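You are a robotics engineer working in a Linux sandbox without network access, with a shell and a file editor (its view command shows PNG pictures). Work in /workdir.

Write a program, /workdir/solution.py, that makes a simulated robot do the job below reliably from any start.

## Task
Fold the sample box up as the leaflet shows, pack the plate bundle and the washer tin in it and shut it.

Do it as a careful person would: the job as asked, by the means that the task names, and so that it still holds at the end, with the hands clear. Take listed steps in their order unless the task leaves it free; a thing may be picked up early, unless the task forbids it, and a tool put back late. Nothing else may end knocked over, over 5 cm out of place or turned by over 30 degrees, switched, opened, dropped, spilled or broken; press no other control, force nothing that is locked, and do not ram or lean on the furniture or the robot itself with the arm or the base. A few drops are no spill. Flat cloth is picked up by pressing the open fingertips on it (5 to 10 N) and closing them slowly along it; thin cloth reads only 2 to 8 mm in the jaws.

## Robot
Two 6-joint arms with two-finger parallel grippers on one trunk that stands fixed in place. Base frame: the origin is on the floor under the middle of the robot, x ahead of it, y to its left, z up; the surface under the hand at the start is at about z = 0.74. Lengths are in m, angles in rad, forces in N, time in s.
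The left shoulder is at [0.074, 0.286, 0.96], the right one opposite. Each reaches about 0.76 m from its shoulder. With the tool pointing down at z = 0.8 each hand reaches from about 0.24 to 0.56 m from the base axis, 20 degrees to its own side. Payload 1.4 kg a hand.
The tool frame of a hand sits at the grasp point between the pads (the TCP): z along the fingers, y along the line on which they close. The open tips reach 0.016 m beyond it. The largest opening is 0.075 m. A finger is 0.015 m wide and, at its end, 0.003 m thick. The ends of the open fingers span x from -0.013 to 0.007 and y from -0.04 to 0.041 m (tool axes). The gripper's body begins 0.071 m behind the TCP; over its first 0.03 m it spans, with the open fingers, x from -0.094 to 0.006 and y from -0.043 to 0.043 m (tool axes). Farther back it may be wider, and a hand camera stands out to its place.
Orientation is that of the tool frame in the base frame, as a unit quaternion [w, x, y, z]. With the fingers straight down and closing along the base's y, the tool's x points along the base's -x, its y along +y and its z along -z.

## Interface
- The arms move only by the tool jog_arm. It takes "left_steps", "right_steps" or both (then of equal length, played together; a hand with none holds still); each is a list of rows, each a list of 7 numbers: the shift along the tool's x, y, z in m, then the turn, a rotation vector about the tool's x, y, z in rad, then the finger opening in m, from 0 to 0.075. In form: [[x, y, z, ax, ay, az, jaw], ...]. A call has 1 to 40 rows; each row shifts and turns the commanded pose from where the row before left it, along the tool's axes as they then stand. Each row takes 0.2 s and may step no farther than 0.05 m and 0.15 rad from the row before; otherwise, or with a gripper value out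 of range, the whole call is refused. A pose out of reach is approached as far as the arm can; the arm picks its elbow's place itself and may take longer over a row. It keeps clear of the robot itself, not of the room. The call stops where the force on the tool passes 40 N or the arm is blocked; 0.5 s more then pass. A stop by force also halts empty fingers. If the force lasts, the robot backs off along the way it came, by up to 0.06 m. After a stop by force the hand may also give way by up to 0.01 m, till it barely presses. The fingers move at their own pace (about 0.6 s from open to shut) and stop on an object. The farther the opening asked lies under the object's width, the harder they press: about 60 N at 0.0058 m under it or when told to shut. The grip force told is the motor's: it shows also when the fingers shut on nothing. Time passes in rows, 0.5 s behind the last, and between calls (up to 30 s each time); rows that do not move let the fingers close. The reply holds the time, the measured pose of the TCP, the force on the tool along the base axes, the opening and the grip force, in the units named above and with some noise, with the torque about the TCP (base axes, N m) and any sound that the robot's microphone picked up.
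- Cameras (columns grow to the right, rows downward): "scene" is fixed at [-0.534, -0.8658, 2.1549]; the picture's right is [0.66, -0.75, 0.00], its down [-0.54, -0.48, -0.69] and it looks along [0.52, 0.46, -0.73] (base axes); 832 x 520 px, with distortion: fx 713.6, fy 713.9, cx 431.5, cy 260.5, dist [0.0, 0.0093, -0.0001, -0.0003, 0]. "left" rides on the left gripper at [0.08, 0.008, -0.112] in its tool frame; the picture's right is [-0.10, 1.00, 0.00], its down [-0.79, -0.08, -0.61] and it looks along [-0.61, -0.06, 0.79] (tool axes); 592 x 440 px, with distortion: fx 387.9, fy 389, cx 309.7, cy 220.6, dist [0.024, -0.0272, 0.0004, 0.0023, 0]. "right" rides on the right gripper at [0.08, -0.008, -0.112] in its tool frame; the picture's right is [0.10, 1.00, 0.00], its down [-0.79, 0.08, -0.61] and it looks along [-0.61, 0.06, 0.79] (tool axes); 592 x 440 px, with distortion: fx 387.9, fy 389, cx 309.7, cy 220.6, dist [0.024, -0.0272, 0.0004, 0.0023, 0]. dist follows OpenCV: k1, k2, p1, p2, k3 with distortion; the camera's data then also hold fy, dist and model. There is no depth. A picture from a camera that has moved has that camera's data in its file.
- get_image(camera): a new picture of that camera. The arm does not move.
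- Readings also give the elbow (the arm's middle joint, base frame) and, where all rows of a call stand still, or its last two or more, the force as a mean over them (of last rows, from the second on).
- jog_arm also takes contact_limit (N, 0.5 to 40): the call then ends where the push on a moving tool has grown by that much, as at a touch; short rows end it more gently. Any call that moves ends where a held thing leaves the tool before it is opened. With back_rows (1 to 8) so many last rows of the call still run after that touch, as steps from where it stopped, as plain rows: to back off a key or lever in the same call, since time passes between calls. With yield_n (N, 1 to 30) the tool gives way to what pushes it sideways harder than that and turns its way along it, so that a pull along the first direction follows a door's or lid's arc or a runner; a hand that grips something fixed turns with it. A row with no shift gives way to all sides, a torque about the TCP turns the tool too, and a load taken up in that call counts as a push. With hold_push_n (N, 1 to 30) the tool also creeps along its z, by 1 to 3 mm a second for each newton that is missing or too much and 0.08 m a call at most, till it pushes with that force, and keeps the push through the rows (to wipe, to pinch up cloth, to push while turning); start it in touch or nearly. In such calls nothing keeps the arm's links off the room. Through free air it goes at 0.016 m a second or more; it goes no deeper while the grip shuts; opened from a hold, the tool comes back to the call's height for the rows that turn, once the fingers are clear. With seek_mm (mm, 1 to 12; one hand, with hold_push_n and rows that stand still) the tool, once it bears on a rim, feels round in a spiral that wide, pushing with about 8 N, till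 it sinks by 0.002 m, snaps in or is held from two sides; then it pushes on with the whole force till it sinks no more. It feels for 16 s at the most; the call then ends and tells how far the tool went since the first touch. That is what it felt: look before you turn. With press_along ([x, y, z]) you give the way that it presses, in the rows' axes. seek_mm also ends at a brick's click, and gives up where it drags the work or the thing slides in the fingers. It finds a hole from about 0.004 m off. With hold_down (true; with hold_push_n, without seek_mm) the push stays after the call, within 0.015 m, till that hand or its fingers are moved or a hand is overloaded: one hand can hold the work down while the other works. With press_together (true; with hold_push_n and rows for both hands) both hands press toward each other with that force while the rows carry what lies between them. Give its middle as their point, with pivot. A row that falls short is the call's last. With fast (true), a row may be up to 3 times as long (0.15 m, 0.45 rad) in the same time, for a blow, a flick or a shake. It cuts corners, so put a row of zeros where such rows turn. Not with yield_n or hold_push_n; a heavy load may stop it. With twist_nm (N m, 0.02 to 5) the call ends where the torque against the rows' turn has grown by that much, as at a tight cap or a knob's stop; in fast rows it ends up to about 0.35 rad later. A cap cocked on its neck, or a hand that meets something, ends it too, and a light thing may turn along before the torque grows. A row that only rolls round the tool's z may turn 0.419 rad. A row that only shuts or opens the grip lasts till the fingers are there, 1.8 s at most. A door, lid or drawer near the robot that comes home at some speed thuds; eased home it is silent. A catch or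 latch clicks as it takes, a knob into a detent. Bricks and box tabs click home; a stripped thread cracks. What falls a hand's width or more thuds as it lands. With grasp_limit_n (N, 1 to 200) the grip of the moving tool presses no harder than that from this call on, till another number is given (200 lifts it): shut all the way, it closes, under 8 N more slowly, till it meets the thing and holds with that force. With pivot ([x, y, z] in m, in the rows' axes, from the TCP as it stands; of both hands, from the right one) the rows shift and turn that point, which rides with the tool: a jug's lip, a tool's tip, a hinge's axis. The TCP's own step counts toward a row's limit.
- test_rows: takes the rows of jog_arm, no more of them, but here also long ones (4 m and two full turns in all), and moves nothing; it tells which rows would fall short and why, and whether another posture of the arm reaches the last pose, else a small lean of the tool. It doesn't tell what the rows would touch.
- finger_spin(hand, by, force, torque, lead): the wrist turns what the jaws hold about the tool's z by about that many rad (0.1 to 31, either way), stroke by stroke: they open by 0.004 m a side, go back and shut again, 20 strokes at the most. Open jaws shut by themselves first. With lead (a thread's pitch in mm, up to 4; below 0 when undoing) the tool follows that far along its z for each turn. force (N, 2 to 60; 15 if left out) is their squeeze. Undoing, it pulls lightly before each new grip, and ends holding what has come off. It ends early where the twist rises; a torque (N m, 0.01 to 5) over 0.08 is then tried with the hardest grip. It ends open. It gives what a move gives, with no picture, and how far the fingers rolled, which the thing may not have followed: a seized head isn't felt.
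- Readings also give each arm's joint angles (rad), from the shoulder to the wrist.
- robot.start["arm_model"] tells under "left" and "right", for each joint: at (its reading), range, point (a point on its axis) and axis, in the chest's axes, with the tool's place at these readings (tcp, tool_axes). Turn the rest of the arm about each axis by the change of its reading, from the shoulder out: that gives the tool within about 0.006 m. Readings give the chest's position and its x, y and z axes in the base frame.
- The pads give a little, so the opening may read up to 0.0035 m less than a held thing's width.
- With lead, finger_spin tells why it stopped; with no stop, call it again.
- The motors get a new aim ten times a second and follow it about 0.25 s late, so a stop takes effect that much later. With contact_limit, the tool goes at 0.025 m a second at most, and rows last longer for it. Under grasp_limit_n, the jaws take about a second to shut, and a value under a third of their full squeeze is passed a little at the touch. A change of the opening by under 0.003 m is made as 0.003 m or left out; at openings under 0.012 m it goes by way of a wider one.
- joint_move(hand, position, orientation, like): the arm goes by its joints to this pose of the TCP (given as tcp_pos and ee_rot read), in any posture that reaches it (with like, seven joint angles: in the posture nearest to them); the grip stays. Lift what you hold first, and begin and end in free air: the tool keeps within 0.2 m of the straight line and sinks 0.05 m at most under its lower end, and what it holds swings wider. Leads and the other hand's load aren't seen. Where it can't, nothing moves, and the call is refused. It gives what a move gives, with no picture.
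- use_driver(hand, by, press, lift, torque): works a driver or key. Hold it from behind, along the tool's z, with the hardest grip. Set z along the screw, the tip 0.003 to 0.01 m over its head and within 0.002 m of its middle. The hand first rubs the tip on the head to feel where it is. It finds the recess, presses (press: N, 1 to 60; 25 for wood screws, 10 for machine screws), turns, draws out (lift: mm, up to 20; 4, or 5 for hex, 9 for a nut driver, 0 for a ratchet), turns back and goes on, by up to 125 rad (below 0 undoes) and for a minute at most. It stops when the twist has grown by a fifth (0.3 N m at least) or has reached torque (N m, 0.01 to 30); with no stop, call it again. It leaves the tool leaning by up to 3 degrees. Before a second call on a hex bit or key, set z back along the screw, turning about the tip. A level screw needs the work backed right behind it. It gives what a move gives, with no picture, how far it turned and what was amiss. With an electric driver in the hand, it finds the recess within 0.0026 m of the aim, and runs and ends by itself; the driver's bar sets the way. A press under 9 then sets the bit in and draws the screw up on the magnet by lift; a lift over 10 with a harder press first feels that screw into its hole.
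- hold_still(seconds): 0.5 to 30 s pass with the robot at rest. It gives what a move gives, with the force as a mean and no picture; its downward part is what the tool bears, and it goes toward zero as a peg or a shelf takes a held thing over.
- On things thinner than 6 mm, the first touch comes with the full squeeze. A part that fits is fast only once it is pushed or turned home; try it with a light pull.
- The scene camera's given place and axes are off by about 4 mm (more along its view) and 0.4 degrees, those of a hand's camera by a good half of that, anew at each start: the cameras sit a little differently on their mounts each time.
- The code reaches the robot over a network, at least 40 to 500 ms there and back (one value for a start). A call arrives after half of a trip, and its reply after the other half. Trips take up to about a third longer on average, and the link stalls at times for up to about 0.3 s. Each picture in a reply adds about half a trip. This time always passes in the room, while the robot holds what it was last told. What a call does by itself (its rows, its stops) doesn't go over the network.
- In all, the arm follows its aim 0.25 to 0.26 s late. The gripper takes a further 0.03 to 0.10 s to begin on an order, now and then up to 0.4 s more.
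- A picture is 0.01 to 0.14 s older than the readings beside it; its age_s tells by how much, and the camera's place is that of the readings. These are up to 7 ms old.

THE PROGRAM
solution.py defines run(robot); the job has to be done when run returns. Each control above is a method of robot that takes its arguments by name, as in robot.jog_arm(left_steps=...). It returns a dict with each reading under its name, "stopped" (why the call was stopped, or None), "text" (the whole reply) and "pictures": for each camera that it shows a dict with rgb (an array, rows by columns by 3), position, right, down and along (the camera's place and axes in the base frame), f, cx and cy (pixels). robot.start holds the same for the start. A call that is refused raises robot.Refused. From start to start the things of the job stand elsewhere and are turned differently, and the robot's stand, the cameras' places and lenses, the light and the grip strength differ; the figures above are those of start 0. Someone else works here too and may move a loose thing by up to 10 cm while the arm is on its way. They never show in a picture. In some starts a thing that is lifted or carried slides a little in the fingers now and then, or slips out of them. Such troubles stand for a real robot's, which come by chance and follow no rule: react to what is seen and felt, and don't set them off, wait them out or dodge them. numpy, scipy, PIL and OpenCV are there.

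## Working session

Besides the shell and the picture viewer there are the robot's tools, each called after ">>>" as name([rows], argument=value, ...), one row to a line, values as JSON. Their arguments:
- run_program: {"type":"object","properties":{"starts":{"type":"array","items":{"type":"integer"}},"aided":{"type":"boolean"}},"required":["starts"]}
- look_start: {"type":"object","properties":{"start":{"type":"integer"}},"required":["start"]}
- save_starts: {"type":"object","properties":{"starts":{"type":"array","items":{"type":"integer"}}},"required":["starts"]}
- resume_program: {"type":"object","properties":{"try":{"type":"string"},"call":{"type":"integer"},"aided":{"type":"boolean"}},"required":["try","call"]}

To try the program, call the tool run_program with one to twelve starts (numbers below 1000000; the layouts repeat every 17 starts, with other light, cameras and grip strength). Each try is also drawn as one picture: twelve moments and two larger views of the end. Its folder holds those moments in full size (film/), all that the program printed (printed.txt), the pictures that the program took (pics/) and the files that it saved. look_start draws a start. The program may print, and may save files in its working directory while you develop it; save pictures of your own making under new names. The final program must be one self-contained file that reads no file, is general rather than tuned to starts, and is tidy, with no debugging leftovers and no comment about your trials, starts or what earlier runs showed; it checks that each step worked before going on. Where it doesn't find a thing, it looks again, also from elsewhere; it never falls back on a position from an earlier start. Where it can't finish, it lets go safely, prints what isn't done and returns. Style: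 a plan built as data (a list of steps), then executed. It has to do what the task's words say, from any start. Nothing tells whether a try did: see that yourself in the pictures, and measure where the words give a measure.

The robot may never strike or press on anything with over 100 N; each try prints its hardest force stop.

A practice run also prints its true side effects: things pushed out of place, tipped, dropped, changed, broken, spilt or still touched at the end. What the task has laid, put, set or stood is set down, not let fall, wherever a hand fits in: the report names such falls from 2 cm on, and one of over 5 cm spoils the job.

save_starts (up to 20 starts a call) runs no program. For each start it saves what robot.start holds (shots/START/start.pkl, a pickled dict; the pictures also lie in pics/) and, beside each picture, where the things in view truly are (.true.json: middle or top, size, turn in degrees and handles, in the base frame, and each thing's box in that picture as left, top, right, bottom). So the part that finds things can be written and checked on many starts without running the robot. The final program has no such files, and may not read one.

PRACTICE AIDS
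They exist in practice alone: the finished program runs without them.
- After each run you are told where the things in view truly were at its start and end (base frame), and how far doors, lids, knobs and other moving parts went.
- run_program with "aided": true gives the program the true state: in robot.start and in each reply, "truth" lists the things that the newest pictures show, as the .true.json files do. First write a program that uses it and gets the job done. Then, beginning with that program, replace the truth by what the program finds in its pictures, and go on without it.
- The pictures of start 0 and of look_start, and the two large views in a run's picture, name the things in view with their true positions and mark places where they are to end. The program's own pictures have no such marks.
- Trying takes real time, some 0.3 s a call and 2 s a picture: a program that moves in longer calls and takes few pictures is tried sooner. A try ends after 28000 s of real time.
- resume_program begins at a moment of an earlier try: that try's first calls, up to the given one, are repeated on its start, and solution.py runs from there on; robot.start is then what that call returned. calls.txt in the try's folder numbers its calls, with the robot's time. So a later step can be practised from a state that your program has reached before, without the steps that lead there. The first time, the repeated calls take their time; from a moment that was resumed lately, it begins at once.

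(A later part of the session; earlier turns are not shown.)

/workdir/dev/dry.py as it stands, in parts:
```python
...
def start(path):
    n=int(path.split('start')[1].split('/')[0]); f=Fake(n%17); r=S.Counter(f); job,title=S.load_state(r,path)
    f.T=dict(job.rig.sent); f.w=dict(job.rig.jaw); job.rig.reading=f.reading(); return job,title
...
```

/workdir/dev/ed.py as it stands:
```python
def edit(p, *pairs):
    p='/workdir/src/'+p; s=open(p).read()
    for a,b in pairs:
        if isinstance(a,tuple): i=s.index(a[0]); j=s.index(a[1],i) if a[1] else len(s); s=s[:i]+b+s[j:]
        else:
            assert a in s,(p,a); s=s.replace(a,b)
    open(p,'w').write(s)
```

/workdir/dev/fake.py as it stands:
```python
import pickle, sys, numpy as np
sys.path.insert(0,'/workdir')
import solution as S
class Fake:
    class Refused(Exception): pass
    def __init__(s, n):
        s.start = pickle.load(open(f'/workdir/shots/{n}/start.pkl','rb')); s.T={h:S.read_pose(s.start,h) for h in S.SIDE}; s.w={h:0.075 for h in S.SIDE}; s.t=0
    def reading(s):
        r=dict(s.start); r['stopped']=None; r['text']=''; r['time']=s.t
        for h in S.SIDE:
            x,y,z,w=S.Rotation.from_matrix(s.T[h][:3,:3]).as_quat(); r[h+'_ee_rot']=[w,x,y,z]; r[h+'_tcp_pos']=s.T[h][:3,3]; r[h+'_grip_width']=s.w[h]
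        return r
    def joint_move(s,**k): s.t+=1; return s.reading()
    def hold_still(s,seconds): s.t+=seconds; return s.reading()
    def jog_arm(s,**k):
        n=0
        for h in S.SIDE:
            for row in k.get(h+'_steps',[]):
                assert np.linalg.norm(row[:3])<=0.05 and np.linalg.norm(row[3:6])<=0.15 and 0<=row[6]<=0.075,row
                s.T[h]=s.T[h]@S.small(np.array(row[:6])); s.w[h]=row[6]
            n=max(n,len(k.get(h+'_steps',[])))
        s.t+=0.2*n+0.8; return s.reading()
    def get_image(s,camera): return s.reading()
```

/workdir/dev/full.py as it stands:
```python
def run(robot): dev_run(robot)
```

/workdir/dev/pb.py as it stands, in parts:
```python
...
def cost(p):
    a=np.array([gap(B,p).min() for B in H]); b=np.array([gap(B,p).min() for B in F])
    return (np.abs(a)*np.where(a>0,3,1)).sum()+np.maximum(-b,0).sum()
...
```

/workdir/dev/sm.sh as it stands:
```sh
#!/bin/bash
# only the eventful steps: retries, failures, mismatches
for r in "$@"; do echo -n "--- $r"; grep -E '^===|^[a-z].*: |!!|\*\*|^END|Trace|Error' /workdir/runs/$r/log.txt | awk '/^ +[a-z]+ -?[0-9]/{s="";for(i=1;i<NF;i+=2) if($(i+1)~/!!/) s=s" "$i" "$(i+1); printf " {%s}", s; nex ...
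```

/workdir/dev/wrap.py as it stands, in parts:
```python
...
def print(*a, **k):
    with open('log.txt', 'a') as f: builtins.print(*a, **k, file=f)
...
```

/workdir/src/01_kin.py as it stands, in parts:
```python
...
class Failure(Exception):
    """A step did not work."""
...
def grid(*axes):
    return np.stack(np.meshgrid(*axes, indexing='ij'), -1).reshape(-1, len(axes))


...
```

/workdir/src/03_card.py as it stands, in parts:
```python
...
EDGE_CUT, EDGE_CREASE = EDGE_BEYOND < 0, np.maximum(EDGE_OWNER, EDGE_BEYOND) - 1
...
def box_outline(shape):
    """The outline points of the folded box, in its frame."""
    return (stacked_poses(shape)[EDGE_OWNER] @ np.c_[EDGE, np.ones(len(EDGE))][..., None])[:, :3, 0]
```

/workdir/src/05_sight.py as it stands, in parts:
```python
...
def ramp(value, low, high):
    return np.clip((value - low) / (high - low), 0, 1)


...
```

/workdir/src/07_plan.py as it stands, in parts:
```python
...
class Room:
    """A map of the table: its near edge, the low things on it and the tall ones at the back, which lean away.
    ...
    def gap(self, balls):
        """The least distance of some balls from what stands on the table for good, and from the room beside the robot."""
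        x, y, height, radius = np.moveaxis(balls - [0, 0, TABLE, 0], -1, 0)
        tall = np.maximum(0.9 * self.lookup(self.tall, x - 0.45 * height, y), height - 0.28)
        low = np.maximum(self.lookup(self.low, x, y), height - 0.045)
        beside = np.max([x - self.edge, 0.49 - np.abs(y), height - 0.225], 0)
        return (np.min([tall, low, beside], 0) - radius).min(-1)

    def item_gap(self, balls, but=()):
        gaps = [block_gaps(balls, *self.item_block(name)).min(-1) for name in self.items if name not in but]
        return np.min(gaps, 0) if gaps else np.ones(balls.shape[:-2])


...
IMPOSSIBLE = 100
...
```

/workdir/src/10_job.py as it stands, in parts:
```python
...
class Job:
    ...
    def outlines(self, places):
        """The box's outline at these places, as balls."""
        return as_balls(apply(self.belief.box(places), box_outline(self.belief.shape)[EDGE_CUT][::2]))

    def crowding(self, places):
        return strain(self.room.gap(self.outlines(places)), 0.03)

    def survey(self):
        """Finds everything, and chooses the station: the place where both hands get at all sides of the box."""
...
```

```bash
cd /workdir && cat src/10_job.py
```

```text
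# ---------------------------------------------------------------- the work

EASY = 12
ROOM_INSIDE = np.array([[-0.07, -0.062], [0.07, 0.076]])
BERTHS = np.array([(1, 0), (-1, 0), (0, 1), (0, -1), (1, 1), (-1, 1), (1, -1), (-1, -1)])


def wrapped(angle, period=2 * np.pi):
    return (angle + period / 2) % period - period / 2


def protrusion(name, place):
    """How far an item at a place in the box's frame stands out of the room that the shut box leaves."""
    points = item_outline(name, on_table(place))[:, :2]
    return max((ROOM_INSIDE[0] - points).max(), (points - ROOM_INSIDE[1]).max())


class Job:
    """Does the steps of a plan, and checks each in the pictures."""

    def __init__(self, robot):
        self.belief, self.room = Belief(robot.start), Room()
        self.rig = Rig(robot, self.belief)
        self.planner = Planner(self.rig, self.room)
        self.eyes = Eyes(self.rig, self.planner)
        self.station = self.zone = self.doubts = self.way_back = None
        self.attempt = 0

    # ---- strokes

    def pairs(self, roles, strokes):
        """Options for Planner.best_of: the hand at the box's 'front' or 'lid' end does each (stroke, the other hand's)."""
        front = 'left' if self.belief.sense > 0 else 'right'
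        hands = [front if role == 'front' else OTHER[front] for role in roles]
        return [dict(zip((hand, OTHER[hand]), pair)) for hand in hands for pair in strokes]

    def follow(self, stances, ways):
        """Leads the hands through {hand: keys} in step, staying where the first hand's keys say so."""
        (first, keys), rise = next(iter(ways.items())), 0.0
        stops = [number for number, key in enumerate(keys[:-1], 1) if key.then] + [len(keys)]
        for start, stop in zip([0] + stops, stops):
            self.rig.move({h: [shifted(self.planner.aim(stances[h], key), rise * Z) for key in way[start:stop]] for h, way in ways.items()})
            if keys[stop - 1].then == FEEL:
                rise = np.clip(self.rig.miss(first)[2], -0.004, 0.004)
            elif keys[stop - 1].then:
                self.rig.wait(keys[stop - 1].then)

    def take_places(self, strokes, stances):
        aims = {h: self.planner.aim(stances[h], stroke.keys[0]) for h, stroke in strokes.items()}
        self.planner.travel({**aims, **{h: PARK[h] for h in SIDE if h not in aims}})

    def choose(self, options, may_slide=True):
        """The strokes and stances of the best option, after sliding the box to where one is easy if none is."""
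        cost, strokes, stances = self.planner.best_of(options, self.belief.box())
        place = self.better_place(options, cost) if cost > EASY and may_slide else None
        if place is not None:
            self.slide(place)
            cost, strokes, stances = self.planner.best_of(options, self.belief.box())
        if strokes is None:
            raise Failure('the hands find no room for it')
        return strokes, stances

    def prepare(self, strokes, stances):
        self.take_places(strokes, stances)
        for hand in strokes:
            self.eyes.glance(hand)

    def perform(self, strokes, stances):
        """One hand may hold the box first and let go last."""
        holds = {h: stroke for h, stroke in strokes.items() if stroke.leave}
        for hand, hold in holds.items():
            self.follow(stances, {hand: hold.keys})
        self.follow(stances, {h: stroke.keys for h, stroke in strokes.items() if h not in holds})
        for hand, hold in holds.items():
            self.follow(stances, {hand: hold.leave})

    def fold(self, options, expected):
        """Does the best of the options, after which some creases should have about these angles."""
        chosen = self.choose(options)
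        self.prepare(*chosen)
        self.doubts = list(expected)
        self.perform(*chosen)
        self.belief.assume(expected, 0.15)

    # ---- where the box lies

    def outlines(self, places):
        """The box's outline at these places, as balls."""
        return as_balls(apply(self.belief.box(places), box_outline(self.belief.shape)[EDGE_CUT][::2]))

    def crowding(self, places):
        return strain(self.room.gap(self.outlines(places)), 0.03)

    def survey(self):
        """Finds everything, and chooses the station: the place where both hands get at all sides of the box."""
        self.eyes.survey()
        now, sense = self.belief.x[:3], self.belief.sense
        ideal = np.array([np.clip(self.room.edge + 0.125, 0.405, 0.43), 0.09 * sense, now[2] - wrapped(now[2], np.pi)])
        changes = grid(np.arange(-0.09, 0.031, 0.005), np.arange(-0.05, 0.051, 0.01), np.arange(-2, 3) * 0.08)
        cost = changes ** 2 @ [2500, 1500, 60] + self.crowding(ideal + changes)
        cost += 1.5 * ramp(self.room.item_gap(self.outlines(ideal + changes)), 0.05, 0.04)
        self.station = (ideal + changes)[cost.argmin()]
        way = [self.room.from_blank(self.belief.box(place)) for place in np.linspace(now, self.station, 9)]
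        self.zone = np.minimum(np.min(way, 0) - 0.012, way[-1] - 0.038)

    def better_place(self, options, cost):
        """A place about the station where one of the options is easier than this; None if there is none."""
        changes = grid(np.arange(-2, 5) * 0.015, np.arange(-2, 3) * 0.04, np.arange(-2, 3) * 0.15)
        places = self.station + changes[np.argsort(changes ** 2 @ [2500, 400, 25])]
        loose = self.room.item_gap(self.outlines(places), [name for name in ITEMS if self.unpacked(name) < 0.02])
        places = places[(self.crowding(places) < 2.5) & (loose > 0.01)]
        best = min(cost, IMPOSSIBLE) - 4, None
        for place in [*places[:16], *self.planner.dice.permutation(places[16:])[:40]]:
            best = min(best, (self.planner.best_of(options, self.belief.box(place))[0], place), key=lambda b: b[0])
            if best[0] < EASY / 2:
                break
        return best[1]

    def distance_to(self, place):
        """How far the box's ends are from where they would be at a place."""
        ends = np.array([[0, -0.1, 0], [0, 0.22, 0]])
        return np.linalg.norm(apply(self.belief.box(place), ends) - apply(self.belief.box(), ends), axis=1).max()

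    def next_place(self, place):
        """The end of the next piece of the way to a place; it keeps nearer to the robot if something is in the way."""
        now = self.belief.x[:3]
        goals = now + (place - now) / np.ceil(self.distance_to(place) / 0.085) - np.arange(5)[:, None] * 0.008 * X
        gaps = self.room.gap(self.outlines(now + np.linspace(0, 1, 6)[:, None, None] * (goals - now)))
        return goals[(gaps[1:].min(0) > min(0.003, gaps[0, 0] - 0.002)).argmax()]

    def slide(self, place):
        """Slides the box to a place, a piece at a time."""
        for _ in range(6):
            if self.distance_to(place) < 0.008:
                return
            goal, shape = self.next_place(place), self.belief.shape
            move = inv(self.belief.box()) @ self.belief.box(goal)
            if self.belief.lies_on == 'back wall':
                options = self.pairs(('lid', 'front'), [(dragging(shape, move, (0, 0.2)),)])
            elif self.belief.fixed:
                options = self.pairs(('front', 'lid'), [(towing(shape, move),)])
            else:
                spots = [((x, near), (x, far)) for near in (-0.05, 0.01) for far in (0.22, 0.17) for x in (0, -0.055, 0.055)]
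                options = self.pairs(('front',), [[dragging(shape, move, spot) for spot in pair] for pair in spots])
            chosen = self.choose(options, may_slide=False)
            self.prepare(*chosen)
            self.doubts = []
            self.perform(*chosen)
            self.belief.place(goal, 0.006, 0.025)
            self.take_stock()

    def bring_to_station(self):
        self.slide(self.station)

    # ---- folding

    def holds(self, spots, shape, force=22):
        return [holding(spot, list(PANELS)[panel_at(np.array(spot))], shape, force) for spot in spots]

    def pry(self, name, edge):
        strokes = [prying(self.belief.shape, name, edge, along, 44 + 4 * self.attempt) for along in (0, -0.03)]
        self.fold(self.pairs(('front', 'lid'), strokes), {name: 14})

    def hoist(self, name, grips, end):
        strokes = [hoisting(self.belief.shape, name, *grip, angle) for angle in np.arange(end + 3 * self.attempt, 33, -4) for grip in grips]
        self.fold(self.pairs(('front', 'lid'), strokes), {name: 16})

    def stand_up(self, side, press):
        shape, end = self.belief.shape, 140 + 3 * self.attempt
        holds = self.holds(((0.02, 0.06), (-0.02, 0.06), (0, 0.11)), {**shape, side: end})
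        self.fold(self.pairs(('front',), [(sweeping(shape, side, -0.03, end, press, 0.013), hold) for hold in holds]),
                  {side: 82, **{ear: shape[ear] for ear in carried_by([side])[1:]}})

    def tuck(self, ear, holders):
        shape, options = self.belief.shape, []
        for span in ((13, 115), (35, 115), (13, 85), (60, 115), (13, 62), (90, 115)):
            for role, spots in holders.items():
                options += self.pairs((role,), [(tucking(shape, ear, span), hold) for hold in self.holds(spots, shape, 12)])
        self.fold(options, {PANELS[ear].parent: shape[PANELS[ear].parent] - 4, ear: 85})

    def roll(self):
        """Rolls the front wall over the ears, while the other hand sets first one side upright and then the other."""
        shape = self.belief.shape
        strokes, stances = self.choose(self.pairs(('front',), [(rolling(shape, way), pinching(shape, 'far side', 0.045, 10)) for way in (1, -1)]))
        self.prepare(strokes, stances)
        (hand, stroke), (other, hold) = strokes.items()
        self.doubts, pause = ['wall top', 'far side', 'near side'], stroke.keys[ROLL_PAUSE - 1]
        self.follow(stances, {other: hold.keys})
        self.follow(stances, {hand: stroke.keys[:ROLL_PAUSE]})
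        if self.rig.miss(hand) @ unit(self.rig.aim[hand].force) > 0.008:
            raise Failure('the wall has slipped off the finger')
        self.belief.assume({name: pause.shape[name] for name in FRONT})
        rest = Stroke(stroke.keys[ROLL_PAUSE - 1:], stances[hand][None], np.zeros(1), tuple(PANELS))
        holds = [pinching(self.belief.shape, 'near side', along, 12) for along in (0.045, 0.06)]
        _, second, second_stances = self.planner.best_of([{hand: rest, other: hold} for hold in holds], self.belief.box())
        if second:
            self.follow(stances, {other: hold.leave})
            hold, stances = second[other], second_stances
            self.planner.travel({other: self.planner.aim(stances[other], hold.keys[0])})
            self.follow(stances, {other: hold.keys})
        self.follow(stances, {hand: stroke.keys[ROLL_PAUSE:-2]})
        self.squeeze_wall(hand, self.planner.aim(stances[hand], stroke.keys[-2]))
        self.follow(stances, {hand: stroke.keys[-2:]})
        self.follow(stances, {other: hold.leave})
        if self.rig.clicks:
            self.doubts = []
            self.belief.fix(dict.fromkeys(TRAY, 90))

    def squeeze_wall(self, hand, astride):
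        """Squeezes the inner wall in. The fingers then hold it lightly, while the heel of the hand presses its tabs home."""
        rig = self.rig
        if rig.grip(hand, 0.0, 8, grasp_limit_n=200) < WALL + 0.004:
            rig.grip(hand, 0.0, 6, grasp_limit_n=9)
            press = shifted(astride, (TABLE + 0.056 - apply(astride.pose, HEEL)[2]) * Z)._replace(jaw=0.0, force=-25 * Z, at=HEEL, step=0.005)
            rig.move({hand: [press] * 3})
        rig.grip(hand, 0.02, 5, grasp_limit_n=200)

    def latch(self):
        self.fold(self.pairs(('front',), [(latching(self.belief.shape),)]), {name: 90 for name in FRONT})

    def tilt(self, tops):
        """Tips the tray up to the first of these angles that the hands can do, and sets it down on its base."""
        shape = self.belief.shape
        start = shape['back wall'] * (self.belief.lies_on == 'back wall')
        strokes = [tilting(shape, along, start, max(top, start), draw) for top in tops for draw in (0, 0.05, 0.08) for along in (0.05, 0.03)]
        strokes = [(stroke._replace(costs=stroke.costs + number // 6 * 3),) for number, stroke in enumerate(strokes)]
        chosen = self.choose(self.pairs(('front', 'lid'), strokes))
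        self.prepare(*chosen)
        self.doubts, self.belief.rests = [], EITHER_WAY
        self.perform(*chosen)
        self.belief.assume({'back wall': max(shape['back wall'], 0.45 * tops[0])}, 0.15)

    def fold_in(self, name, along, end, press, depth, spots):
        """Folds a panel of the lid, while the other hand presses the lid onto the table."""
        belief, end = self.belief, end + 3 * self.attempt
        laid = {**belief.shape, 'held': 'back wall', 'lid': 0}
        holds = [rocking(belief.shape, spot, {**laid, name: end}) for spot in spots]
        strokes, stances = self.choose(self.pairs(('lid',), [(sweeping(laid, name, along, end, press, depth), hold) for hold in holds]))
        (hand, stroke), (other, hold) = strokes.items()
        self.prepare({other: hold}, stances)
        self.doubts, belief.rests = [name], ['back wall']
        try:
            self.follow(stances, {other: hold.keys})
            belief.loosen(0.002, 0.015, 0.03)
            self.planner.travel({hand: self.planner.aim(stances[hand], stroke.keys[0])})
            self.eyes.glance(hand)
            self.follow(stances, {hand: stroke.keys})
            belief.assume({name: 0.6 * end}, 0.15)
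            self.planner.travel({hand: PARK[hand]})
            self.follow(stances, {other: hold.leave})
        finally:
            belief.rests = EITHER_WAY

    def shut(self):
        self.fold(self.pairs(('lid',), [shutting(self.belief.shape)]), {'back wall': 89, 'lid': 92})
        self.belief.assume({'flap': 87, 'near wing': 92, 'far wing': 92}, 0.03)

    # ---- the things to pack

    def beside_box(self, place):
        """A place on the table in the box's frame."""
        T = inv(self.belief.box()) @ on_table(place)
        return np.array([T[0, 3], T[1, 3], np.arctan2(T[1, 0], T[0, 0])])

    def gripping(self, hand, name):
        return abs(self.rig.opening(hand) - ITEMS[name].across + 0.001) < 0.006

    def best_carry(self, name, start, goals, height):
        strokes = [(carrying(name, start, goal, turn, height),) for goal in goals
                   for turn in sorted((0, 0.8, -0.8, 1.6, -1.6) if is_round(name) else wrapped(goal[2] - start[2] + np.array([0, np.pi])), key=abs)]
        return self.planner.best_of(self.pairs(('lid', 'front'), strokes), self.belief.box())

    def pick_up(self, name, goals, height):
        """Takes an item in such a way that it can be set down at one of the goals; gives the stances and the keys left."""
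        self.eyes.find_item(name)
        start = self.beside_box(self.room.items[name])
        _, strokes, stances = self.best_carry(name, start, goals, height)
        if strokes is None:
            raise Failure('no hand gets at the ' + name)
        self.take_places(strokes, stances)
        (hand, stroke), = strokes.items()
        seen = self.eyes.spot(name, [self.eyes.sight(hand)], self.room.items[name])
        change = self.beside_box(self.room.items[name]) - start
        turn = 0.0 if is_round(name) else wrapped(change[2], np.pi)
        if not seen or np.linalg.norm(change[:2]) > 0.025 or abs(turn) > 0.3:
            raise Failure('the %s is not where it was' % name)
        keys = [key._replace(point=key.point + change * [1, 1, 0], tilt=key.tilt + turn * Z) for key in stroke.keys[:4]]
        self.follow(stances, {hand: keys[:3]})
        self.rig.grip(hand, 0.0, 8, grasp_limit_n=60)
        if not self.gripping(hand, name):
            raise Failure('the fingers missed the ' + name)
        self.rig.carrying, self.way_back = hand, (name, [self.planner.aim(stances[hand], key) for key in keys])
        del self.room.items[name]
        self.follow(stances, {hand: keys[3:]})
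        return stances, stroke.keys[4:]

    def carry(self, name, goals, height):
        stances, keys = self.pick_up(name, goals, height)
        hand = self.rig.carrying
        self.planner.travel({hand: self.planner.aim(stances[hand], keys[0])})
        if height:
            self.eyes.glance(hand)
        if not self.gripping(hand, name):
            raise Failure('the %s has slipped out' % name)
        self.follow(stances, {hand: keys[:3]})
        self.rig.carrying = None
        self.rig.grip(hand, keys[3].jaw, 5, grasp_limit_n=200)
        self.follow(stances, {hand: keys[3:]})
        self.room.items[name] = np.r_[apply(self.belief.box(), keys[3].point)[:2], 0]
        self.eyes.find_item(name)

    def in_the_way(self, name):
        if name not in self.room.items:
            return 1
        return -self.room.lookup(self.zone, *item_outline(name, on_table(self.room.items[name]))[:, :2].T).min()

    def free_spots(self, name, turns):
        """Some places near an item, out of the blank's way, where it could lie turned by so much."""
        room, (x, y) = self.room, Room.POINTS[:, :2].T
        size, now = np.hypot(ITEMS[name].length, ITEMS[name].across) / 2, room.items[name]
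        reach = np.min([np.linalg.norm((Room.POINTS - shoulder(hand))[:, :2], axis=1) for hand in SIDE], 0)
        free = (np.minimum(self.zone, room.from_blank(self.belief.box())).ravel() > size + 0.012) & (np.abs(reach - 0.38) < 0.14)
        balls = as_balls(Room.POINTS, size)[:, None]
        free &= (x > room.edge + size + 0.02) & (room.gap(balls) > 0.025) & (room.item_gap(balls, (name,)) > 0.03)
        order = np.argsort(np.hypot(x - now[0], y - now[1]) + 1.5 * np.maximum(0.37 - x, 0))
        return [self.beside_box(np.r_[spot, now[2] + turn]) for spot in Room.POINTS[order[free[order]], :2][:320:40] for turn in turns]

    def clear_away(self, name):
        if name in self.room.items:
            self.carry(name, self.free_spots(name, (0, 0.8, -0.8)), 0.0)
        else:
            self.eyes.find_item(name)

    def unpacked(self, name):
        return protrusion(name, self.beside_box(self.room.items[name])) if name in self.room.items else 1

    def berths(self, name):
        """The places for an item in the tray, beside the middle and clear of the other one."""
        def clear(berth):
            outline = item_outline(name, self.belief.box() @ pose(rot(berth[2] * Z), berth * [1, 1, 0]))
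            return protrusion(name, berth) < -0.003 and self.room.item_gap(as_balls(outline), (name,)) > 0.005

        return list(filter(clear, np.c_[0.033 * BERTHS + [0, 0.005], np.arctan2(*BERTHS.T[::-1]) + (0 if is_round(name) else np.pi / 2)]))

    def pack(self, name):
        """Sets an item down in the tray; if no hand can do that in one grip, lays it ready for that."""
        def effort(start, goals, height):
            return self.best_carry(name, start, goals, height)[0]

        self.doubts, berths = [], self.berths(name)
        start = self.beside_box(self.room.items[name]) if name in self.room.items else None
        if start is None or effort(start, berths, CARD) < EASY:
            return self.carry(name, berths, CARD)
        spots = [spot for spot in self.free_spots(name, (0, 0.8, -0.8, 1.6)) if effort(start, [spot], 0.0) < EASY]
        if not spots:
            return self.carry(name, berths, CARD)
        self.carry(name, [min(spots, key=lambda spot: effort(spot, berths, CARD))], 0.0)

    # ---- carrying a plan out

    def take_stock(self):
        """Looks at the box if it was touched since the last look."""
        if self.doubts is not None and self.station is not None:
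            self.eyes.look(self.doubts)
        self.doubts = None

    def put_back(self):
        """Sets a carried item down where it was taken."""
        hand, (name, aims) = self.rig.carrying, self.way_back
        if self.gripping(hand, name):
            with suppress(Failure):
                self.planner.travel({hand: aims[3]})
                self.rig.move({hand: [aims[2]._replace(jaw=0.0, force=aims[3].force)]})
            with suppress(Failure):
                down = apply(self.rig.aim[hand].pose, END)[2] - TABLE
                self.rig.move({hand: [shifted(self.rig.aim[hand]._replace(force=NONE, step=0.005), -down * Z)]})
        self.rig.carrying = None

    def withdraw(self):
        """Lets go, and draws the fingers back along their length."""
        rig = self.rig
        rig.settle()
        if rig.carrying:
            self.put_back()
        for hand in SIDE:
            with suppress(Failure):
                if rig.reading[hand + '_finger_force'] > 3:
                    rig.grip(hand, min(rig.opening(hand) + 0.025, 0.075), grasp_limit_n=200)
                for _ in range(4):
                    aim = rig.aim[hand]
                    if apply(aim.pose, END)[2] < TABLE + 0.08 or self.planner.work_gap(self.planner.resting(hand), self.belief.box()) < 0.025:
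                        rig.move({hand: [shifted(aim._replace(step=0.012), 0.03 * unit(0.5 * Z - aim.pose[:3, 2]))]})
        self.doubts = self.doubts or []

    def achieve(self, step, plan):
        """Tries a step till the pictures show it done; the longer that takes, the more of its slack is granted."""
        for attempt in range(step.tries + 1):
            try:
                self.take_stock()
                if step.shortfall(self) <= step.slack * ramp(attempt, 1, 3):
                    return True
                if attempt < step.tries:
                    for need in plan:
                        if need.title in step.needs and need.shortfall(self) > need.slack:
                            self.achieve(need, plan)
                    self.attempt = self.planner.whim = min(attempt, 2)
                    step.action(self, *step.arguments)
            except Failure as failure:
                print('%s: %s' % (step.title, failure))
                self.withdraw()
        return False


# ---------------------------------------------------------------- the plan

Step = namedtuple('Step', 'title action arguments shortfall slack needs tries', defaults=(0, (), 5))
Step.__doc__ = """What a Job is to do; by how much it is not yet done, and how much of that will do if need be;
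and the earlier steps that have to hold still."""


def short_of(degrees, *creases):
    return lambda job: degrees - sum(job.belief.shape[name] for name in creases)


def make_plan():
    plan = [Step('find the blank', Job.survey, (), lambda job: job.station is None, tries=2)]
    plan += [Step('move the %s aside' % name, Job.clear_away, (name,), lambda job, name=name: job.in_the_way(name), 0.02, tries=8) for name in ITEMS]
    plan += [Step('slide the blank into reach', Job.bring_to_station, (), lambda job: job.distance_to(job.station) - 0.01, 0.02)]

    across = [('far side', handle, (holder, 0.021)) for handle, holder in ((-0.03, 0.03), (-0.03, 0), (0.03, -0.03))]
    plan += [Step('crack the far side', Job.pry, ('far side', 'near side'), short_of(9, 'far side'), 3),
             Step('stand the far side up', Job.stand_up, ('far side', 20), short_of(72, 'far side'), 8, ('crack the far side',)),
             Step('crack the near side', Job.hoist, ('near side', across, 46), short_of(9, 'near side'), 3, ('stand the far side up',)),
             Step('stand the near side up', Job.stand_up, ('near side', 12), short_of(72, 'near side'), 8, ('crack the near side',))]

    for end, holders in (('back', {'front': ((0, 0.26),), 'lid': ((0, -0.11),)}), ('front', {'front': ((0, 0.11),)})):
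        for side in ('far', 'near'):
            ear = '%s %s ear' % (side, end)
            plan += [Step('turn the %s in' % ear, Job.tuck, (ear, holders), short_of(68, ear), 10, ('stand the %s side up' % side,))]

    by_a_side = [(side, 0.045, (0, 0.032)) for side in ('near side', 'far side')]
    plan += [Step('crack the front wall', Job.hoist, ('front wall', by_a_side, 42), short_of(8, *FRONT), 3),
             Step('roll the front wall over', Job.roll, (), short_of(250, *FRONT), 0,
                  ('turn the far front ear in', 'turn the near front ear in', 'crack the front wall')),
             Step('press its tabs home', Job.latch, (), lambda job: 2 - job.rig.clicks, 0, ('roll the front wall over',))]

    by_the_sides = [(side, 0.035, (0, 0.021)) for side in ('near side', 'far side')]
    for wing, side in (('far wing', 'near side'), ('near wing', 'far side')):
        plan += [Step('crack the ' + wing, Job.hoist, (wing, [(side, 0.035, (y, 0.021)) for y in (-0.02, 0.01)], 46), short_of(8, wing), 3)]
    plan += [Step('crack the flap', Job.hoist, ('flap', by_the_sides, 38), short_of(8, 'flap'), 3),
             Step('fold the back wall up', Job.tilt, ((91, 85, 79),), short_of(28, 'back wall'), 5)]

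    for wing, s in (('far wing', 1), ('near wing', -1)):
        spots = [(s * x, y) for x, y in ((0, 0.138), (0.02, 0.145), (0.02, 0.17))]
        plan += [Step('fold the %s in' % wing, Job.fold_in, (wing, 0.01 + 0.01 * s, 155, 11, 0.02, spots), short_of(91, wing), 3, ('crack the ' + wing,))]
    plan += [Step('fold the flap in', Job.fold_in, ('flap', -0.035, 102, 0, 0.013, ((0, 0.16), (0, 0.14))), short_of(52, 'flap'), 10, ('crack the flap',)),
             Step('set the tray down', Job.tilt, ((0,),), lambda job: job.belief.lies_on != 'base')]

    plan += [Step('pack the ' + name, Job.pack, (name,), lambda job, name=name: job.unpacked(name), 0.016, tries=10) for name in ITEMS]
    return plan + [Step('shut the lid', Job.shut, (), short_of(176, 'back wall', 'lid'), 2)]


def execute(job, plan):
    """Does the steps in turn; gives those that are not done."""
    for number, step in enumerate(plan):
        if not job.achieve(step, plan):
            return plan[number:]
    return []


def run(robot):
    job = Job(robot)
    left_undone = execute(job, make_plan())
    with suppress(Failure):
        job.planner.travel(PARK)
    print('Not done: ' + '; '.join(step.title for step in left_undone) if left_undone else 'The box is folded, packed and shut.')
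```

```bash
cd /workdir && sed -n 1,110p src/07_plan.py && head -40 runs/086_start15/log.txt | cut -c1-200
```

```text
# ---------------------------------------------------------------- the table and what stands on it

class Room:
    """A map of the table: its near edge, the low things on it and the tall ones at the back, which lean away.
    The room beside the robot isn't seen; it counts as taken up to the shoulders' height."""

    CELL = 0.005
    XS, YS = np.arange(0.05, 0.95, CELL), np.arange(-0.8, 0.8, CELL)
    POINTS = grid(XS, YS, [TABLE])

    def __init__(self):
        self.edge, self.items = 0.33, {}
        self.tall = self.distances(self.POINTS[:, 0].reshape(len(self.XS), -1) > 0.45)
        self.low = np.ones_like(self.tall)

    def distances(self, taken):
        return distance_transform_edt(~taken) * self.CELL if taken.any() else np.ones(taken.shape)

    def from_blank(self, box):
        return self.distances((panel_at(apply(inv(box), self.POINTS)) >= 0).reshape(len(self.XS), -1))

    def draw(self, sights, box):
        """Makes the map from pictures: a spot is free if one of them shows wood there."""
        def cells(values):
            return np.reshape(values, (len(self.XS), -1))

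        def cleaned(mask, size):
            return cv2.morphologyEx(mask.astype(np.uint8), cv2.MORPH_OPEN, np.ones((size, size), np.uint8)) > 0

        plain, seen = (np.array([pick(layer(s), s.pixels(self.POINTS)) for s in sights]) for layer in (lambda s: s.layers['plain'], lambda s: s.free))
        wood = cleaned(cells(plain.min(0) < -0.5), 3)
        rows = wood[:, wood.sum(0) > 20]
        self.edge = np.percentile(self.XS[rows.argmax(0)], 15)
        free = wood | (self.from_blank(box) < 0.015) | (self.XS < self.edge + 0.02)[:, None]
        for name in self.items:
            free |= cells(block_gaps(as_balls(self.POINTS), *self.item_block(name)) < 0.02)
        taken = cleaned(~free, 5)
        white = cells(np.maximum(plain, 0).sum(0) > 0.6 * seen.sum(0))
        self.tall = self.distances(np.maximum.accumulate(cleaned(taken & white, 7), 0))
        self.low = self.distances(taken)

    def item_block(self, name):
        return on_table(self.items[name]) @ pose(p=0.008 * Z), np.array([ITEMS[name].length / 2, ITEMS[name].across / 2, 0.008])

    def lookup(self, field, x, y):
        return pick(field, np.stack([y - self.YS[0], x - self.XS[0]], -1) / self.CELL)

    def gap(self, balls):
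        """The least distance of some balls from what stands on the table for good, and from the room beside the robot."""
        x, y, height, radius = np.moveaxis(balls - [0, 0, TABLE, 0], -1, 0)
        tall = np.maximum(0.9 * self.lookup(self.tall, x - 0.45 * height, y), height - 0.28)
        low = np.maximum(self.lookup(self.low, x, y), height - 0.045)
        beside = np.max([x - self.edge, 0.49 - np.abs(y), height - 0.225], 0)
        return (np.min([tall, low, beside], 0) - radius).min(-1)

    def item_gap(self, balls, but=()):
        gaps = [block_gaps(balls, *self.item_block(name)).min(-1) for name in self.items if name not in but]
        return np.min(gaps, 0) if gaps else np.ones(balls.shape[:-2])


# ---------------------------------------------------------------- choosing how to hold the hands, and how to get there

Key = namedtuple('Key', 'point jaw force finger tilt shape step then', defaults=(NONE, NONE, NONE, None, 0.02, 0))
Key.__doc__ = """A moment of a stroke, in the box's frame: where the finger on the side `finger` ends (or the middle between
both), the force exerted, a turn added to the hand's stance, the box's shape by then, the length of a row on the way there,
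and how many seconds to stay (or FEEL: to take the height felt there as the table's)."""
FEEL = -1
Stroke = namedtuple('Stroke', 'keys stances costs touches leave', defaults=((), ()))
Stroke.__doc__ = """Keys, the stances to choose from with their costs, what the fingers may touch, and the keys to let go with."""

GAZE = unit([-0.45, 0, 0.9])
PARK = {h: Aim(tips_at(frame(0.2 * X - Z, -X - 0.6 * SIDE[h] * Y), np.array([0.34, 0.48 * SIDE[h], 1.0])), 0.075) for h in SIDE}
IMPOSSIBLE = 100


def key_across(stance, key):
    return key.jaw / 2 * np.sign(stance[..., 1] @ key.finger)


def key_pose(box, stance, key):
    R = rot(key.tilt) @ stance
    lowest_corner = np.maximum(0.008 * R[..., 2:, 0], -0.002 * R[..., 2:, 0])
    return box @ tips_at(R, key.point + lowest_corner * Z, key_across(stance, key)) * [1, np.linalg.det(box), 1, 1]


def strain(gap, wanted):
    return 3 * np.maximum(0, 1 - gap / wanted) ** 2 + IMPOSSIBLE * (gap < 0)


def crossing(shapes, other_shapes):
    """The cost of two arms passing through these shapes in step."""
    gap = min(ball_gap(shapes, other_shapes).min(), ball_gap(shapes[1:] + shapes[:-1], other_shapes[1:] + other_shapes[:-1]).min() / 2) - 0.004
    return strain(gap, 0.026) + 2 * strain(gap, 0.009)


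class Planner:
    """Knows what stands in the arms' way. With a whim it also chooses what is not quite the best, to try something new."""

    def __init__(self, rig, room):
        self.rig, self.belief, self.room = rig, rig.belief, room
        self.whim, self.dice = 0.0, np.random.default_rng(0)

    def room_gap(self, balls):
        return np.minimum(self.room.gap(balls), trunk_gap(balls) - 0.008)

    def work_gap(self, balls, box, shape=None, touches=()):
        """The gap to table, box and items; the finger ends may touch, and whole fingers the things named."""
        index, count = np.arange(balls.shape[-2]), len(FINGER)
=== #2 2s find the blank attempt 0
    fit #8 r 156/160 [-4.8 -8.1  3.9] 0.2s
    fit #4 l 104/107 [ 9.2 -4.4  1.3] 0.1s
    fit #5 r 39/39 [-1.4 -0.8  0.6] 0.1s
    fit #7 l 110/120 [-3.3  4.9  0.3] 0.1s
    fit #7 l 110/120 [15.3 15.2  2.7] 0.1s
    fit #4 l 105/106 [ 4.4 -5.8 -0.9] 0.1s
    fit #5 r 41/41 [-6.4  5.   8.2] 0.1s
    fit #8 r 153/160 [ 1.6  2.9 -5.2] 0.1s
    fit #7 l 88/135 [16.4  0.2  3. ] 0.2s
    fit #4 l 43/78 [ 3.9  5.4 -0.9] 0.1s
    fit #5 r 26/78 [0. 0. 0.] 0.1s
    fit #8 r 95/162 [-6.8 -9.7  3.1] 0.1s
    fit #8 r 66/164 [0. 0. 0.] 0.1s
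    fit #4 l 40/106 [0. 0. 0.] 0.1s
    fit #5 r 19/35 [0. 0. 0.] 0.1s
    fit #7 l 46/138 [0. 0. 0.] 0.1s
    fit #4 l 42/113 [0. 0. 0.] 0.1s
    fit #5 r 20/35 [  7.7 -14.8   6.4] 0.1s
    fit #7 l 45/137 [0. 0. 0.] 0.1s
    fit #8 r 64/163 [0. 0. 0.] 0.0s
    fit #4 l 28/83 [0. 0. 0.] 0.1s
    fit #5 r NONE [0. 0. 0.] 0.0s
    fit #7 l NONE [0. 0. 0.] 0.1s
    fit #8 r 11/85 [0. 0. 0.] 0.1s
    spot #8 plate bundle [ 272.7 -226.9  125.3] ([0.261, -0.228, 0.748], -57.0, 0)
    spot #8 washer tin [ 418.5 -205.5    0. ] ([0.406, -0.211, 0.748], -77.0, 0)
    fit #10 l 47/48 [ 0.7  0.7 -0.7] 0.1s
    fit #11 r NONE [0. 0. 0.] 0.0s
    fit #13 l 105/119 [-0.9 -2.2  0.6] 0.1s
    fit #14 r 137/143 [-0.5 -0.7  0.2] 0.1s
    fit #16 l 132/148 [ 0.2  0.2 -0.4] 0.1s
    fit #17 r 117/127 [-2.2 -2.5 -0.2] 0.1s
    fit #19 l 84/97 [ 0.5  0.7 -0.1] 0.0s
    fit #20 r 73/77 [-1.6 -0.1 -0.7] 0.0s
    spot #22 plate bundle [ 266.9 -227.9  123.3] ([0.261, -0.228, 0.748], -57.0, 0)
    spot #24 washer tin [ 412.3 -207.5    0. ] ([0.406, -0.211, 0.748], -77.0, 0)
  #24 44s cpu6  base [328.   76.4  -2.6] err [2.1 4.4 0.7] tilt 0
      
edge 0.135 station [405. -90.   0.]
```

View /workdir/runs/086_start15/map.png

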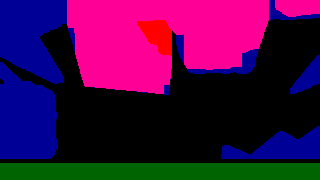

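```bash
cd /workdir/dev && cat st.py && cat dry.py | head -80 && ls ../runs/086_start15/state* | head -3
```

```text
from why import *
import time
titles=[s.title for s in S.make_plan() if s.title.split()[0] in ('crack','stand','turn','roll','fold','shut')]
if os.environ.get('T'): titles=[t for t in titles if any(k in t for k in os.environ['T'].split(','))]
for p in eval(sys.argv[2]):
    place=np.array(p)/[1000,1000,57.3]; out=[]
    for t in titles:
        job,st=setup(sys.argv[1],t,place); c=job.planner.best_of(options_for(job,st),job.belief.box())[0]
        out.append('%s %.0f%s'%(''.join(w[0] for w in t.split() if w!='the'),c,'' if job.room.gap(job.outlines(place))>0.004 else '*'))
    print(p,' '.join(out),flush=True)
import os; os.environ['OFFLINE']='1'; os.environ['OPENBLAS_NUM_THREADS']='1'
import sys, glob, time, builtins, numpy as np
from fake import *
LOG=[]
def quiet(*a,**k): LOG.append(' '.join(str(x) for x in a))
S.print=quiet
S.Rig.move=S._move; S.Job.take_stock=S._stock
def look(self, unsure=()):
    k=np.zeros(len(S.PANELS)); t=time.process_time(); self.watch(list(unsure),k); self.belief.rests=self.belief.rests[-1:] if os.environ.get('BACK') and len(unsure)>1 else self.belief.rests[:1]; S.print('watch %.1fs'%(time.process_time()-t),' '.join('%s %.0f'%(S.ab(n),v) for n,v in zip(S.PANELS,k)))
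S.Eyes.look=look; S.Eyes.sight=lambda s,h: None; S.Eyes.glance=lambda *a,**k: None; S.Eyes.spot=lambda *a,**k: True
def find_item(self,name):
    near=self.room.items[name]; _find(self,name); self.room.items[name]=near
_find=S.Eyes.find_item; S.Eyes.find_item=find_item
S.Rig.miss=lambda *a: np.zeros(3)
S.Job.gripping=lambda *a: True
def grip(self,hand,jaw,*a,**k):
    S._grip(self,hand,jaw,*a,**k); self.clicks+=2*(k.get('grasp_limit_n')==9); return 0.009
S.Rig.grip=grip
_carry=S.Job.carry
def carry(self,name,goals,height):
    _carry(self,name,goals,height)
    y=[a for a in self.rig.aim.values() if a is not S.PARK['left'] and a is not S.PARK['right']]
    if height and name=='plate bundle': p=self.beside_box(self.room.items[name]); self.room.items[name][2]=self.belief.x[2]+np.pi/2*(abs(p[0])>0.02)
S.Job.carry=carry
def costs():
    c=[l.split()[2]+'/'+l.split()[4] for l in LOG if 'plan cost' in l]; return ' '.join(c if len(c)<5 else c[:2]+['..%d..'%len(c)]+c[-2:])
def start(path):
    n=int(path.split('start')[1].split('/')[0]); f=Fake(n%17); r=S.Counter(f); job,title=S.load_state(r,path)
    f.T=dict(job.rig.sent); f.w=dict(job.rig.jaw); job.rig.reading=f.reading(); return job,title
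if __name__=='__main__':
  for run in sys.argv[1:]:
    job,title=start(sorted(glob.glob(f'/workdir/runs/{run}/state*.pkl'))[int(os.environ.get('STATE',1))]); plan=S.logged_plan(); out=[]
    if os.environ.get('STATION'): job.choose_station()
    for step in plan[[s.title for s in plan].index(title):]:
        LOG.clear(); t=time.process_time(); t0=job.rig.robot.t; ok=job.achieve(step._replace(tries=2 if "pack" in step.title else 1),plan)
        if LOG: out.append('%s%s[%s]%s'%(''.join(w[0] for w in step.title.split() if w!='the'),'' if ok else '!!!',costs(),' '.join(l for l in LOG if l.startswith(step.title))))
        if os.environ.get('P') and LOG: print(out[-1][:200], job.belief.x[:3]*[1000,1000,57.3], 'cpu %.0f'%(time.process_time()-t), flush=True)
        if os.environ.get('V'): print('\n'.join(LOG)); print('cpu %.1f sim %.0f'%(time.process_time()-t,job.rig.robot.t-t0))
        if not ok and not os.environ.get('GO'): break
    print(run,job.station*[1000,1000,57.3],' '.join(out),'sim %.0f calls %d cpu %.0f'%(job.rig.robot.t,job.rig.robot.n,time.process_time()),flush=True)
../runs/086_start15/state0002.pkl
../runs/086_start15/state0024.pkl
../runs/086_start15/state0037.pkl
```

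```bash
cd /workdir/dev && cat > t1.py <<'E'
from dry import *
np.set_printoptions(precision=3,suppress=True,linewidth=200)
for p in ['086_start15/state0024.pkl', sorted(glob.glob('../runs/080_start15/state*'))[1][8:]]:
    job,title=start('/workdir/runs/'+p)
    print(title, job.belief.x[:3], job.room.edge, job.belief.sense)
    o=job.outlines(np.array([0,0,0.])); print(o.min(0),o.max(0))
    print('now', job.room.gap(job.outlines(job.belief.x[:3])))
    for x in (0.30,0.315,0.33,0.345):
        print(x,np.array([job.room.gap(job.outlines(np.array([x,y,0]))) for y in (-0.14,-0.12,-0.09,-0.06,-0.04)]))
    print([ (round(y,2), round(S.Room.XS[(job.room.tall[:,j]==0).argmax()],3), round(S.Room.XS[(job.room.low[:,j]==0).argmax()],3)) for j,y in enumerate(S.Room.YS) if j%8==0 and -0.3<y<0.4])
E
python3 t1.py
```

```text
move the plate bundle aside [ 0.328  0.076 -0.046] 0.13499999999999995 -1.0
[-0.142 -0.201  0.741  0.   ] [0.142 0.336 0.742 0.   ]
now 0.01
0.3 [0.    0.005 0.029 0.035 0.035]
0.315 [0.015 0.018 0.02  0.02  0.02 ]
0.33 [0.005 0.005 0.005 0.005 0.005]
0.345 [0. 0. 0. 0. 0.]
[(np.float64(-0.28), np.float64(0.605), np.float64(0.585)), (np.float64(-0.24), np.float64(0.6), np.float64(0.585)), (np.float64(-0.2), np.float64(0.605), np.float64(0.58)), (np.float64(-0.16), np.float64(0.605), np.float64(0.585)), (np.float64(-0.12), np.float64(0.78), np.float64(0.635)), (np.float64(-0.08), np.float64(0.78), np.float64(0.78)), (np.float64(-0.04), np.float64(0.525), np.float64(0.475)), (np.float64(0.0), np.float64(0.48), np.float64(0.48)), (np.float64(0.04), np.float64(0.485), np.float64(0.485)), (np.float64(0.08), np.float64(0.49), np.float64(0.485)), (np.float64(0.12), np.float64(0.495), np.float64(0.49)), (np.float64(0.16), np.float64(0.495), np.float64(0.495)), (np.float64(0.2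), np.float64(0.5), np.float64(0.5)), (np.float64(0.24), np.float64(0.505), np.float64(0.505)), (np.float64(0.28), np.float64(0.51), np.float64(0.51)), (np.float64(0.32), np.float64(0.51), np.float64(0.51)), (np.float64(0.36), np.float64(0.515), np.float64(0.515))]
move the plate bundle aside [ 0.328  0.076 -0.046] 0.14999999999999997 -1.0
[-0.142 -0.201  0.741  0.   ] [0.142 0.336 0.742 0.   ]
now 0.01
0.3 [0.    0.005 0.018 0.035 0.035]
0.315 [0.015 0.016 0.02  0.02  0.02 ]
0.33 [0.005 0.005 0.005 0.005 0.005]
0.345 [0. 0. 0. 0. 0.]
[(np.float64(-0.28), np.float64(0.605), np.float64(0.585)), (np.float64(-0.24), np.float64(0.6), np.float64(0.585)), (np.float64(-0.2), np.float64(0.605), np.float64(0.58)), (np.float64(-0.16), np.float64(0.605), np.float64(0.58)), (np.float64(-0.12), np.float64(0.78), np.float64(0.635)), (np.float64(-0.08), np.float64(0.78), np.float64(0.78)), (np.float64(-0.04), np.float64(0.52), np.float64(0.475)), (np.float64(0.0), np.float64(0.48), np.float64(0.48)), (np.float64(0.04), np.float64(0.485), np.float64(0.48)), (np.float64(0.08), np.float64(0.49), np.float64(0.485)), (np.float64(0.12), np.float64(0.495), np.float64(0.49)), (np.float64(0.16), np.float64(0.495), np.float64(0.495)), (np.float64(0.2), np.float64(0.5), np.float64(0.5)), (np.float64(0.24), np.float64(0.505), np.float64(0.505)), (np.float64(0.28), np.float64(0.51), np.float64(0.51)), (np.float64(0.32), np.float64(0.51), np.float64(0.51)), (np.float64(0.36), np.float64(0.515), np.float64(0.515))]
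```

```bash
cd /workdir/dev && python3 - <<'E'
from ed import edit
edit('10_job.py',
("box_outline(self.belief.shape)[EDGE_CUT][::2]))","box_outline(self.belief.shape)[EDGE_CUT][::2]), 0.002)"),
("changes = grid(np.arange(-0.09, 0.031, 0.005)","changes = grid(np.arange(-0.12, 0.031, 0.005)"),
("""        self.station = (ideal + changes)[cost.argmin()]
""","""        if cost.min() >= IMPOSSIBLE:
            raise Failure('the table seems to have no room for the blank')
        self.station = (ideal + changes)[cost.argmin()]
"""),
("min(0.003, gaps[0, 0] - 0.002)","min(0.001, gaps[0, 0] - 0.002)"),
)
E
grep -n "def as_balls" -A4 ../src/*.py; cd ..; dev/mk.sh dev/wrap.py dev/full.py; cd dev; cat > t2.py <<'E'
from dry import *
np.set_printoptions(precision=3,suppress=True,linewidth=200)
seen=set()
for d in sorted(glob.glob('/workdir/runs/0[5-8]*'))[::-1]:
    n=int(d.split('start')[1])%17
    st=sorted(glob.glob(d+'/state*'))
    if n in seen or len(st)<2: continue
    try: job,title=start(st[1])
    except Exception as e: continue
    if int(st[1][-8:-4])>60: continue
    seen.add(n); old=job.station; job.eyes.survey=lambda: None; job.survey()
    print(d[-12:],job.belief.x[:3],'edge %.3f'%job.room.edge,old,job.station,'gap %.3f'%job.room.gap(job.outlines(job.station)))
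E
python3 t2.py
```

```text
../src/02_body.py:21:def as_balls(points, radius=0.0):
../src/02_body.py-22-    return np.concatenate([points, np.full(points.shape[:-1] + (1,), radius)], -1)
../src/02_body.py-23-
../src/02_body.py-24-
../src/02_body.py-25-def placed(T, balls):
2364 solution.py
s/086_start9 [0.489 0.224 2.985] edge 0.320 [0.43  0.09  3.142] [0.43  0.09  3.142] gap 0.151
/086_start16 [0.39  0.215 2.755] edge 0.225 [0.405 0.09  3.142] [0.405 0.09  3.142] gap 0.038
/086_start15 [ 0.328  0.076 -0.046] edge 0.135 [ 0.405 -0.09   0.   ] [ 0.34 -0.11  0.16] gap 0.003
/086_start14 [0.484 0.221 2.813] edge 0.270 [0.405 0.09  3.142] [0.405 0.09  3.142] gap 0.093
s/083_start6 [0.375 0.085 2.496] edge 0.150 [0.405 0.09  3.142] [0.405 0.09  3.142] gap 0.050
/083_start13 [0.508 0.2   2.821] edge 0.315 [0.43  0.09  3.142] [0.43  0.09  3.142] gap 0.115
s/083_start1 [0.401 0.176 3.114] edge 0.170 [0.4   0.09  3.142] [0.4   0.09  3.142] gap 0.028
s/080_start7 [0.277 0.124 3.633] edge 0.140 [0.4   0.09  3.142] [0.4   0.09  3.142] gap 0.028
/080_start12 [0.475 0.083 3.054] edge 0.255 [0.405 0.1   3.142] [0.405 0.11  3.142] gap 0.038
s/074_start8 [0.355 0.098 2.802] edge 0.215 [0.4   0.1   3.142] [0.4   0.1   3.142] gap 0.053
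s/074_start5 [0.491 0.202 2.823] edge 0.265 [0.405 0.09  3.142] [0.405 0.09  3.142] gap 0.138
s/074_start4 [0.43  0.143 2.691] edge 0.260 [0.405 0.09  3.142] [0.405 0.09  3.142] gap 0.061
s/074_start2 [0.444 0.213 3.523] edge 0.265 [0.405 0.09  3.142] [0.405 0.09  3.142] gap 0.090
/074_start11 [0.428 0.09  3.156] edge 0.265 [0.405 0.09  3.142] [0.405 0.09  3.142] gap 0.055
/074_start10 [0.498 0.14  2.523] edge 0.270 [0.405 0.09  3.142] [0.405 0.09  3.142] gap 0.123
s/074_start0 [0.334 0.101 3.24 ] edge 0.185 [0.405 0.12  3.142] [0.405 0.12  3.142] gap 0.033
s/073_start3 [ 0.397 -0.065  0.737] edge 0.215 [ 0.405 -0.09   0.   ] [ 0.405 -0.09   0.   ] gap 0.068
```

```bash
cd /workdir/dev && python3 - <<'E'
from ed import edit
edit('10_job.py',
("""        cost = changes ** 2 @ [2500, 1500, 60] + self.crowding(ideal + changes)
        cost += 1.5 * ramp(self.room.item_gap(self.outlines(ideal + changes)), 0.05, 0.04)
""","""        outlines = self.outlines(ideal + changes)
        cost = changes ** 2 @ [2500, 1500, 60] + self.crowding(ideal + changes)
        cost += 12 * ramp(self.room.gap(outlines), 0.012, 0.002) + 1.5 * ramp(self.room.item_gap(outlines), 0.05, 0.04)
"""),
)
E
cd ..; dev/mk.sh dev/wrap.py dev/full.py; cd dev; python3 t2.py | grep -E "t15|t3 "; cd ..; dev/sm.sh 087_start16; tail -5 runs/087_start16/log.txt | cut -c1-200
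```

```text
2365 solution.py
/086_start15 [ 0.328  0.076 -0.046] edge 0.135 [ 0.405 -0.09   0.   ] [ 0.33 -0.12  0.16] gap 0.013
s/073_start3 [ 0.397 -0.065  0.737] edge 0.215 [ 0.405 -0.09   0.   ] [ 0.405 -0.09   0.   ] gap 0.068
--- 087_start16
#284 782s fold near wing in attempt 1
#298 840s fold flap in | END None 896s
    fit #311 r 192/222 [ 0.4  1.2 -0.1] 0.1s
    fit #312 l 149/167 [-0.1 -0.5  0.2] 0.1s
  #312 888s cpu33  back wall [399.9  93.8 181.4] err [-2.9  2.4 -0.1] tilt 32
      bw 32(32) flap 66(8~) nw 103(103) nbe 87(88) fw 103(103~) fbe 84(84)
END None 896s
```

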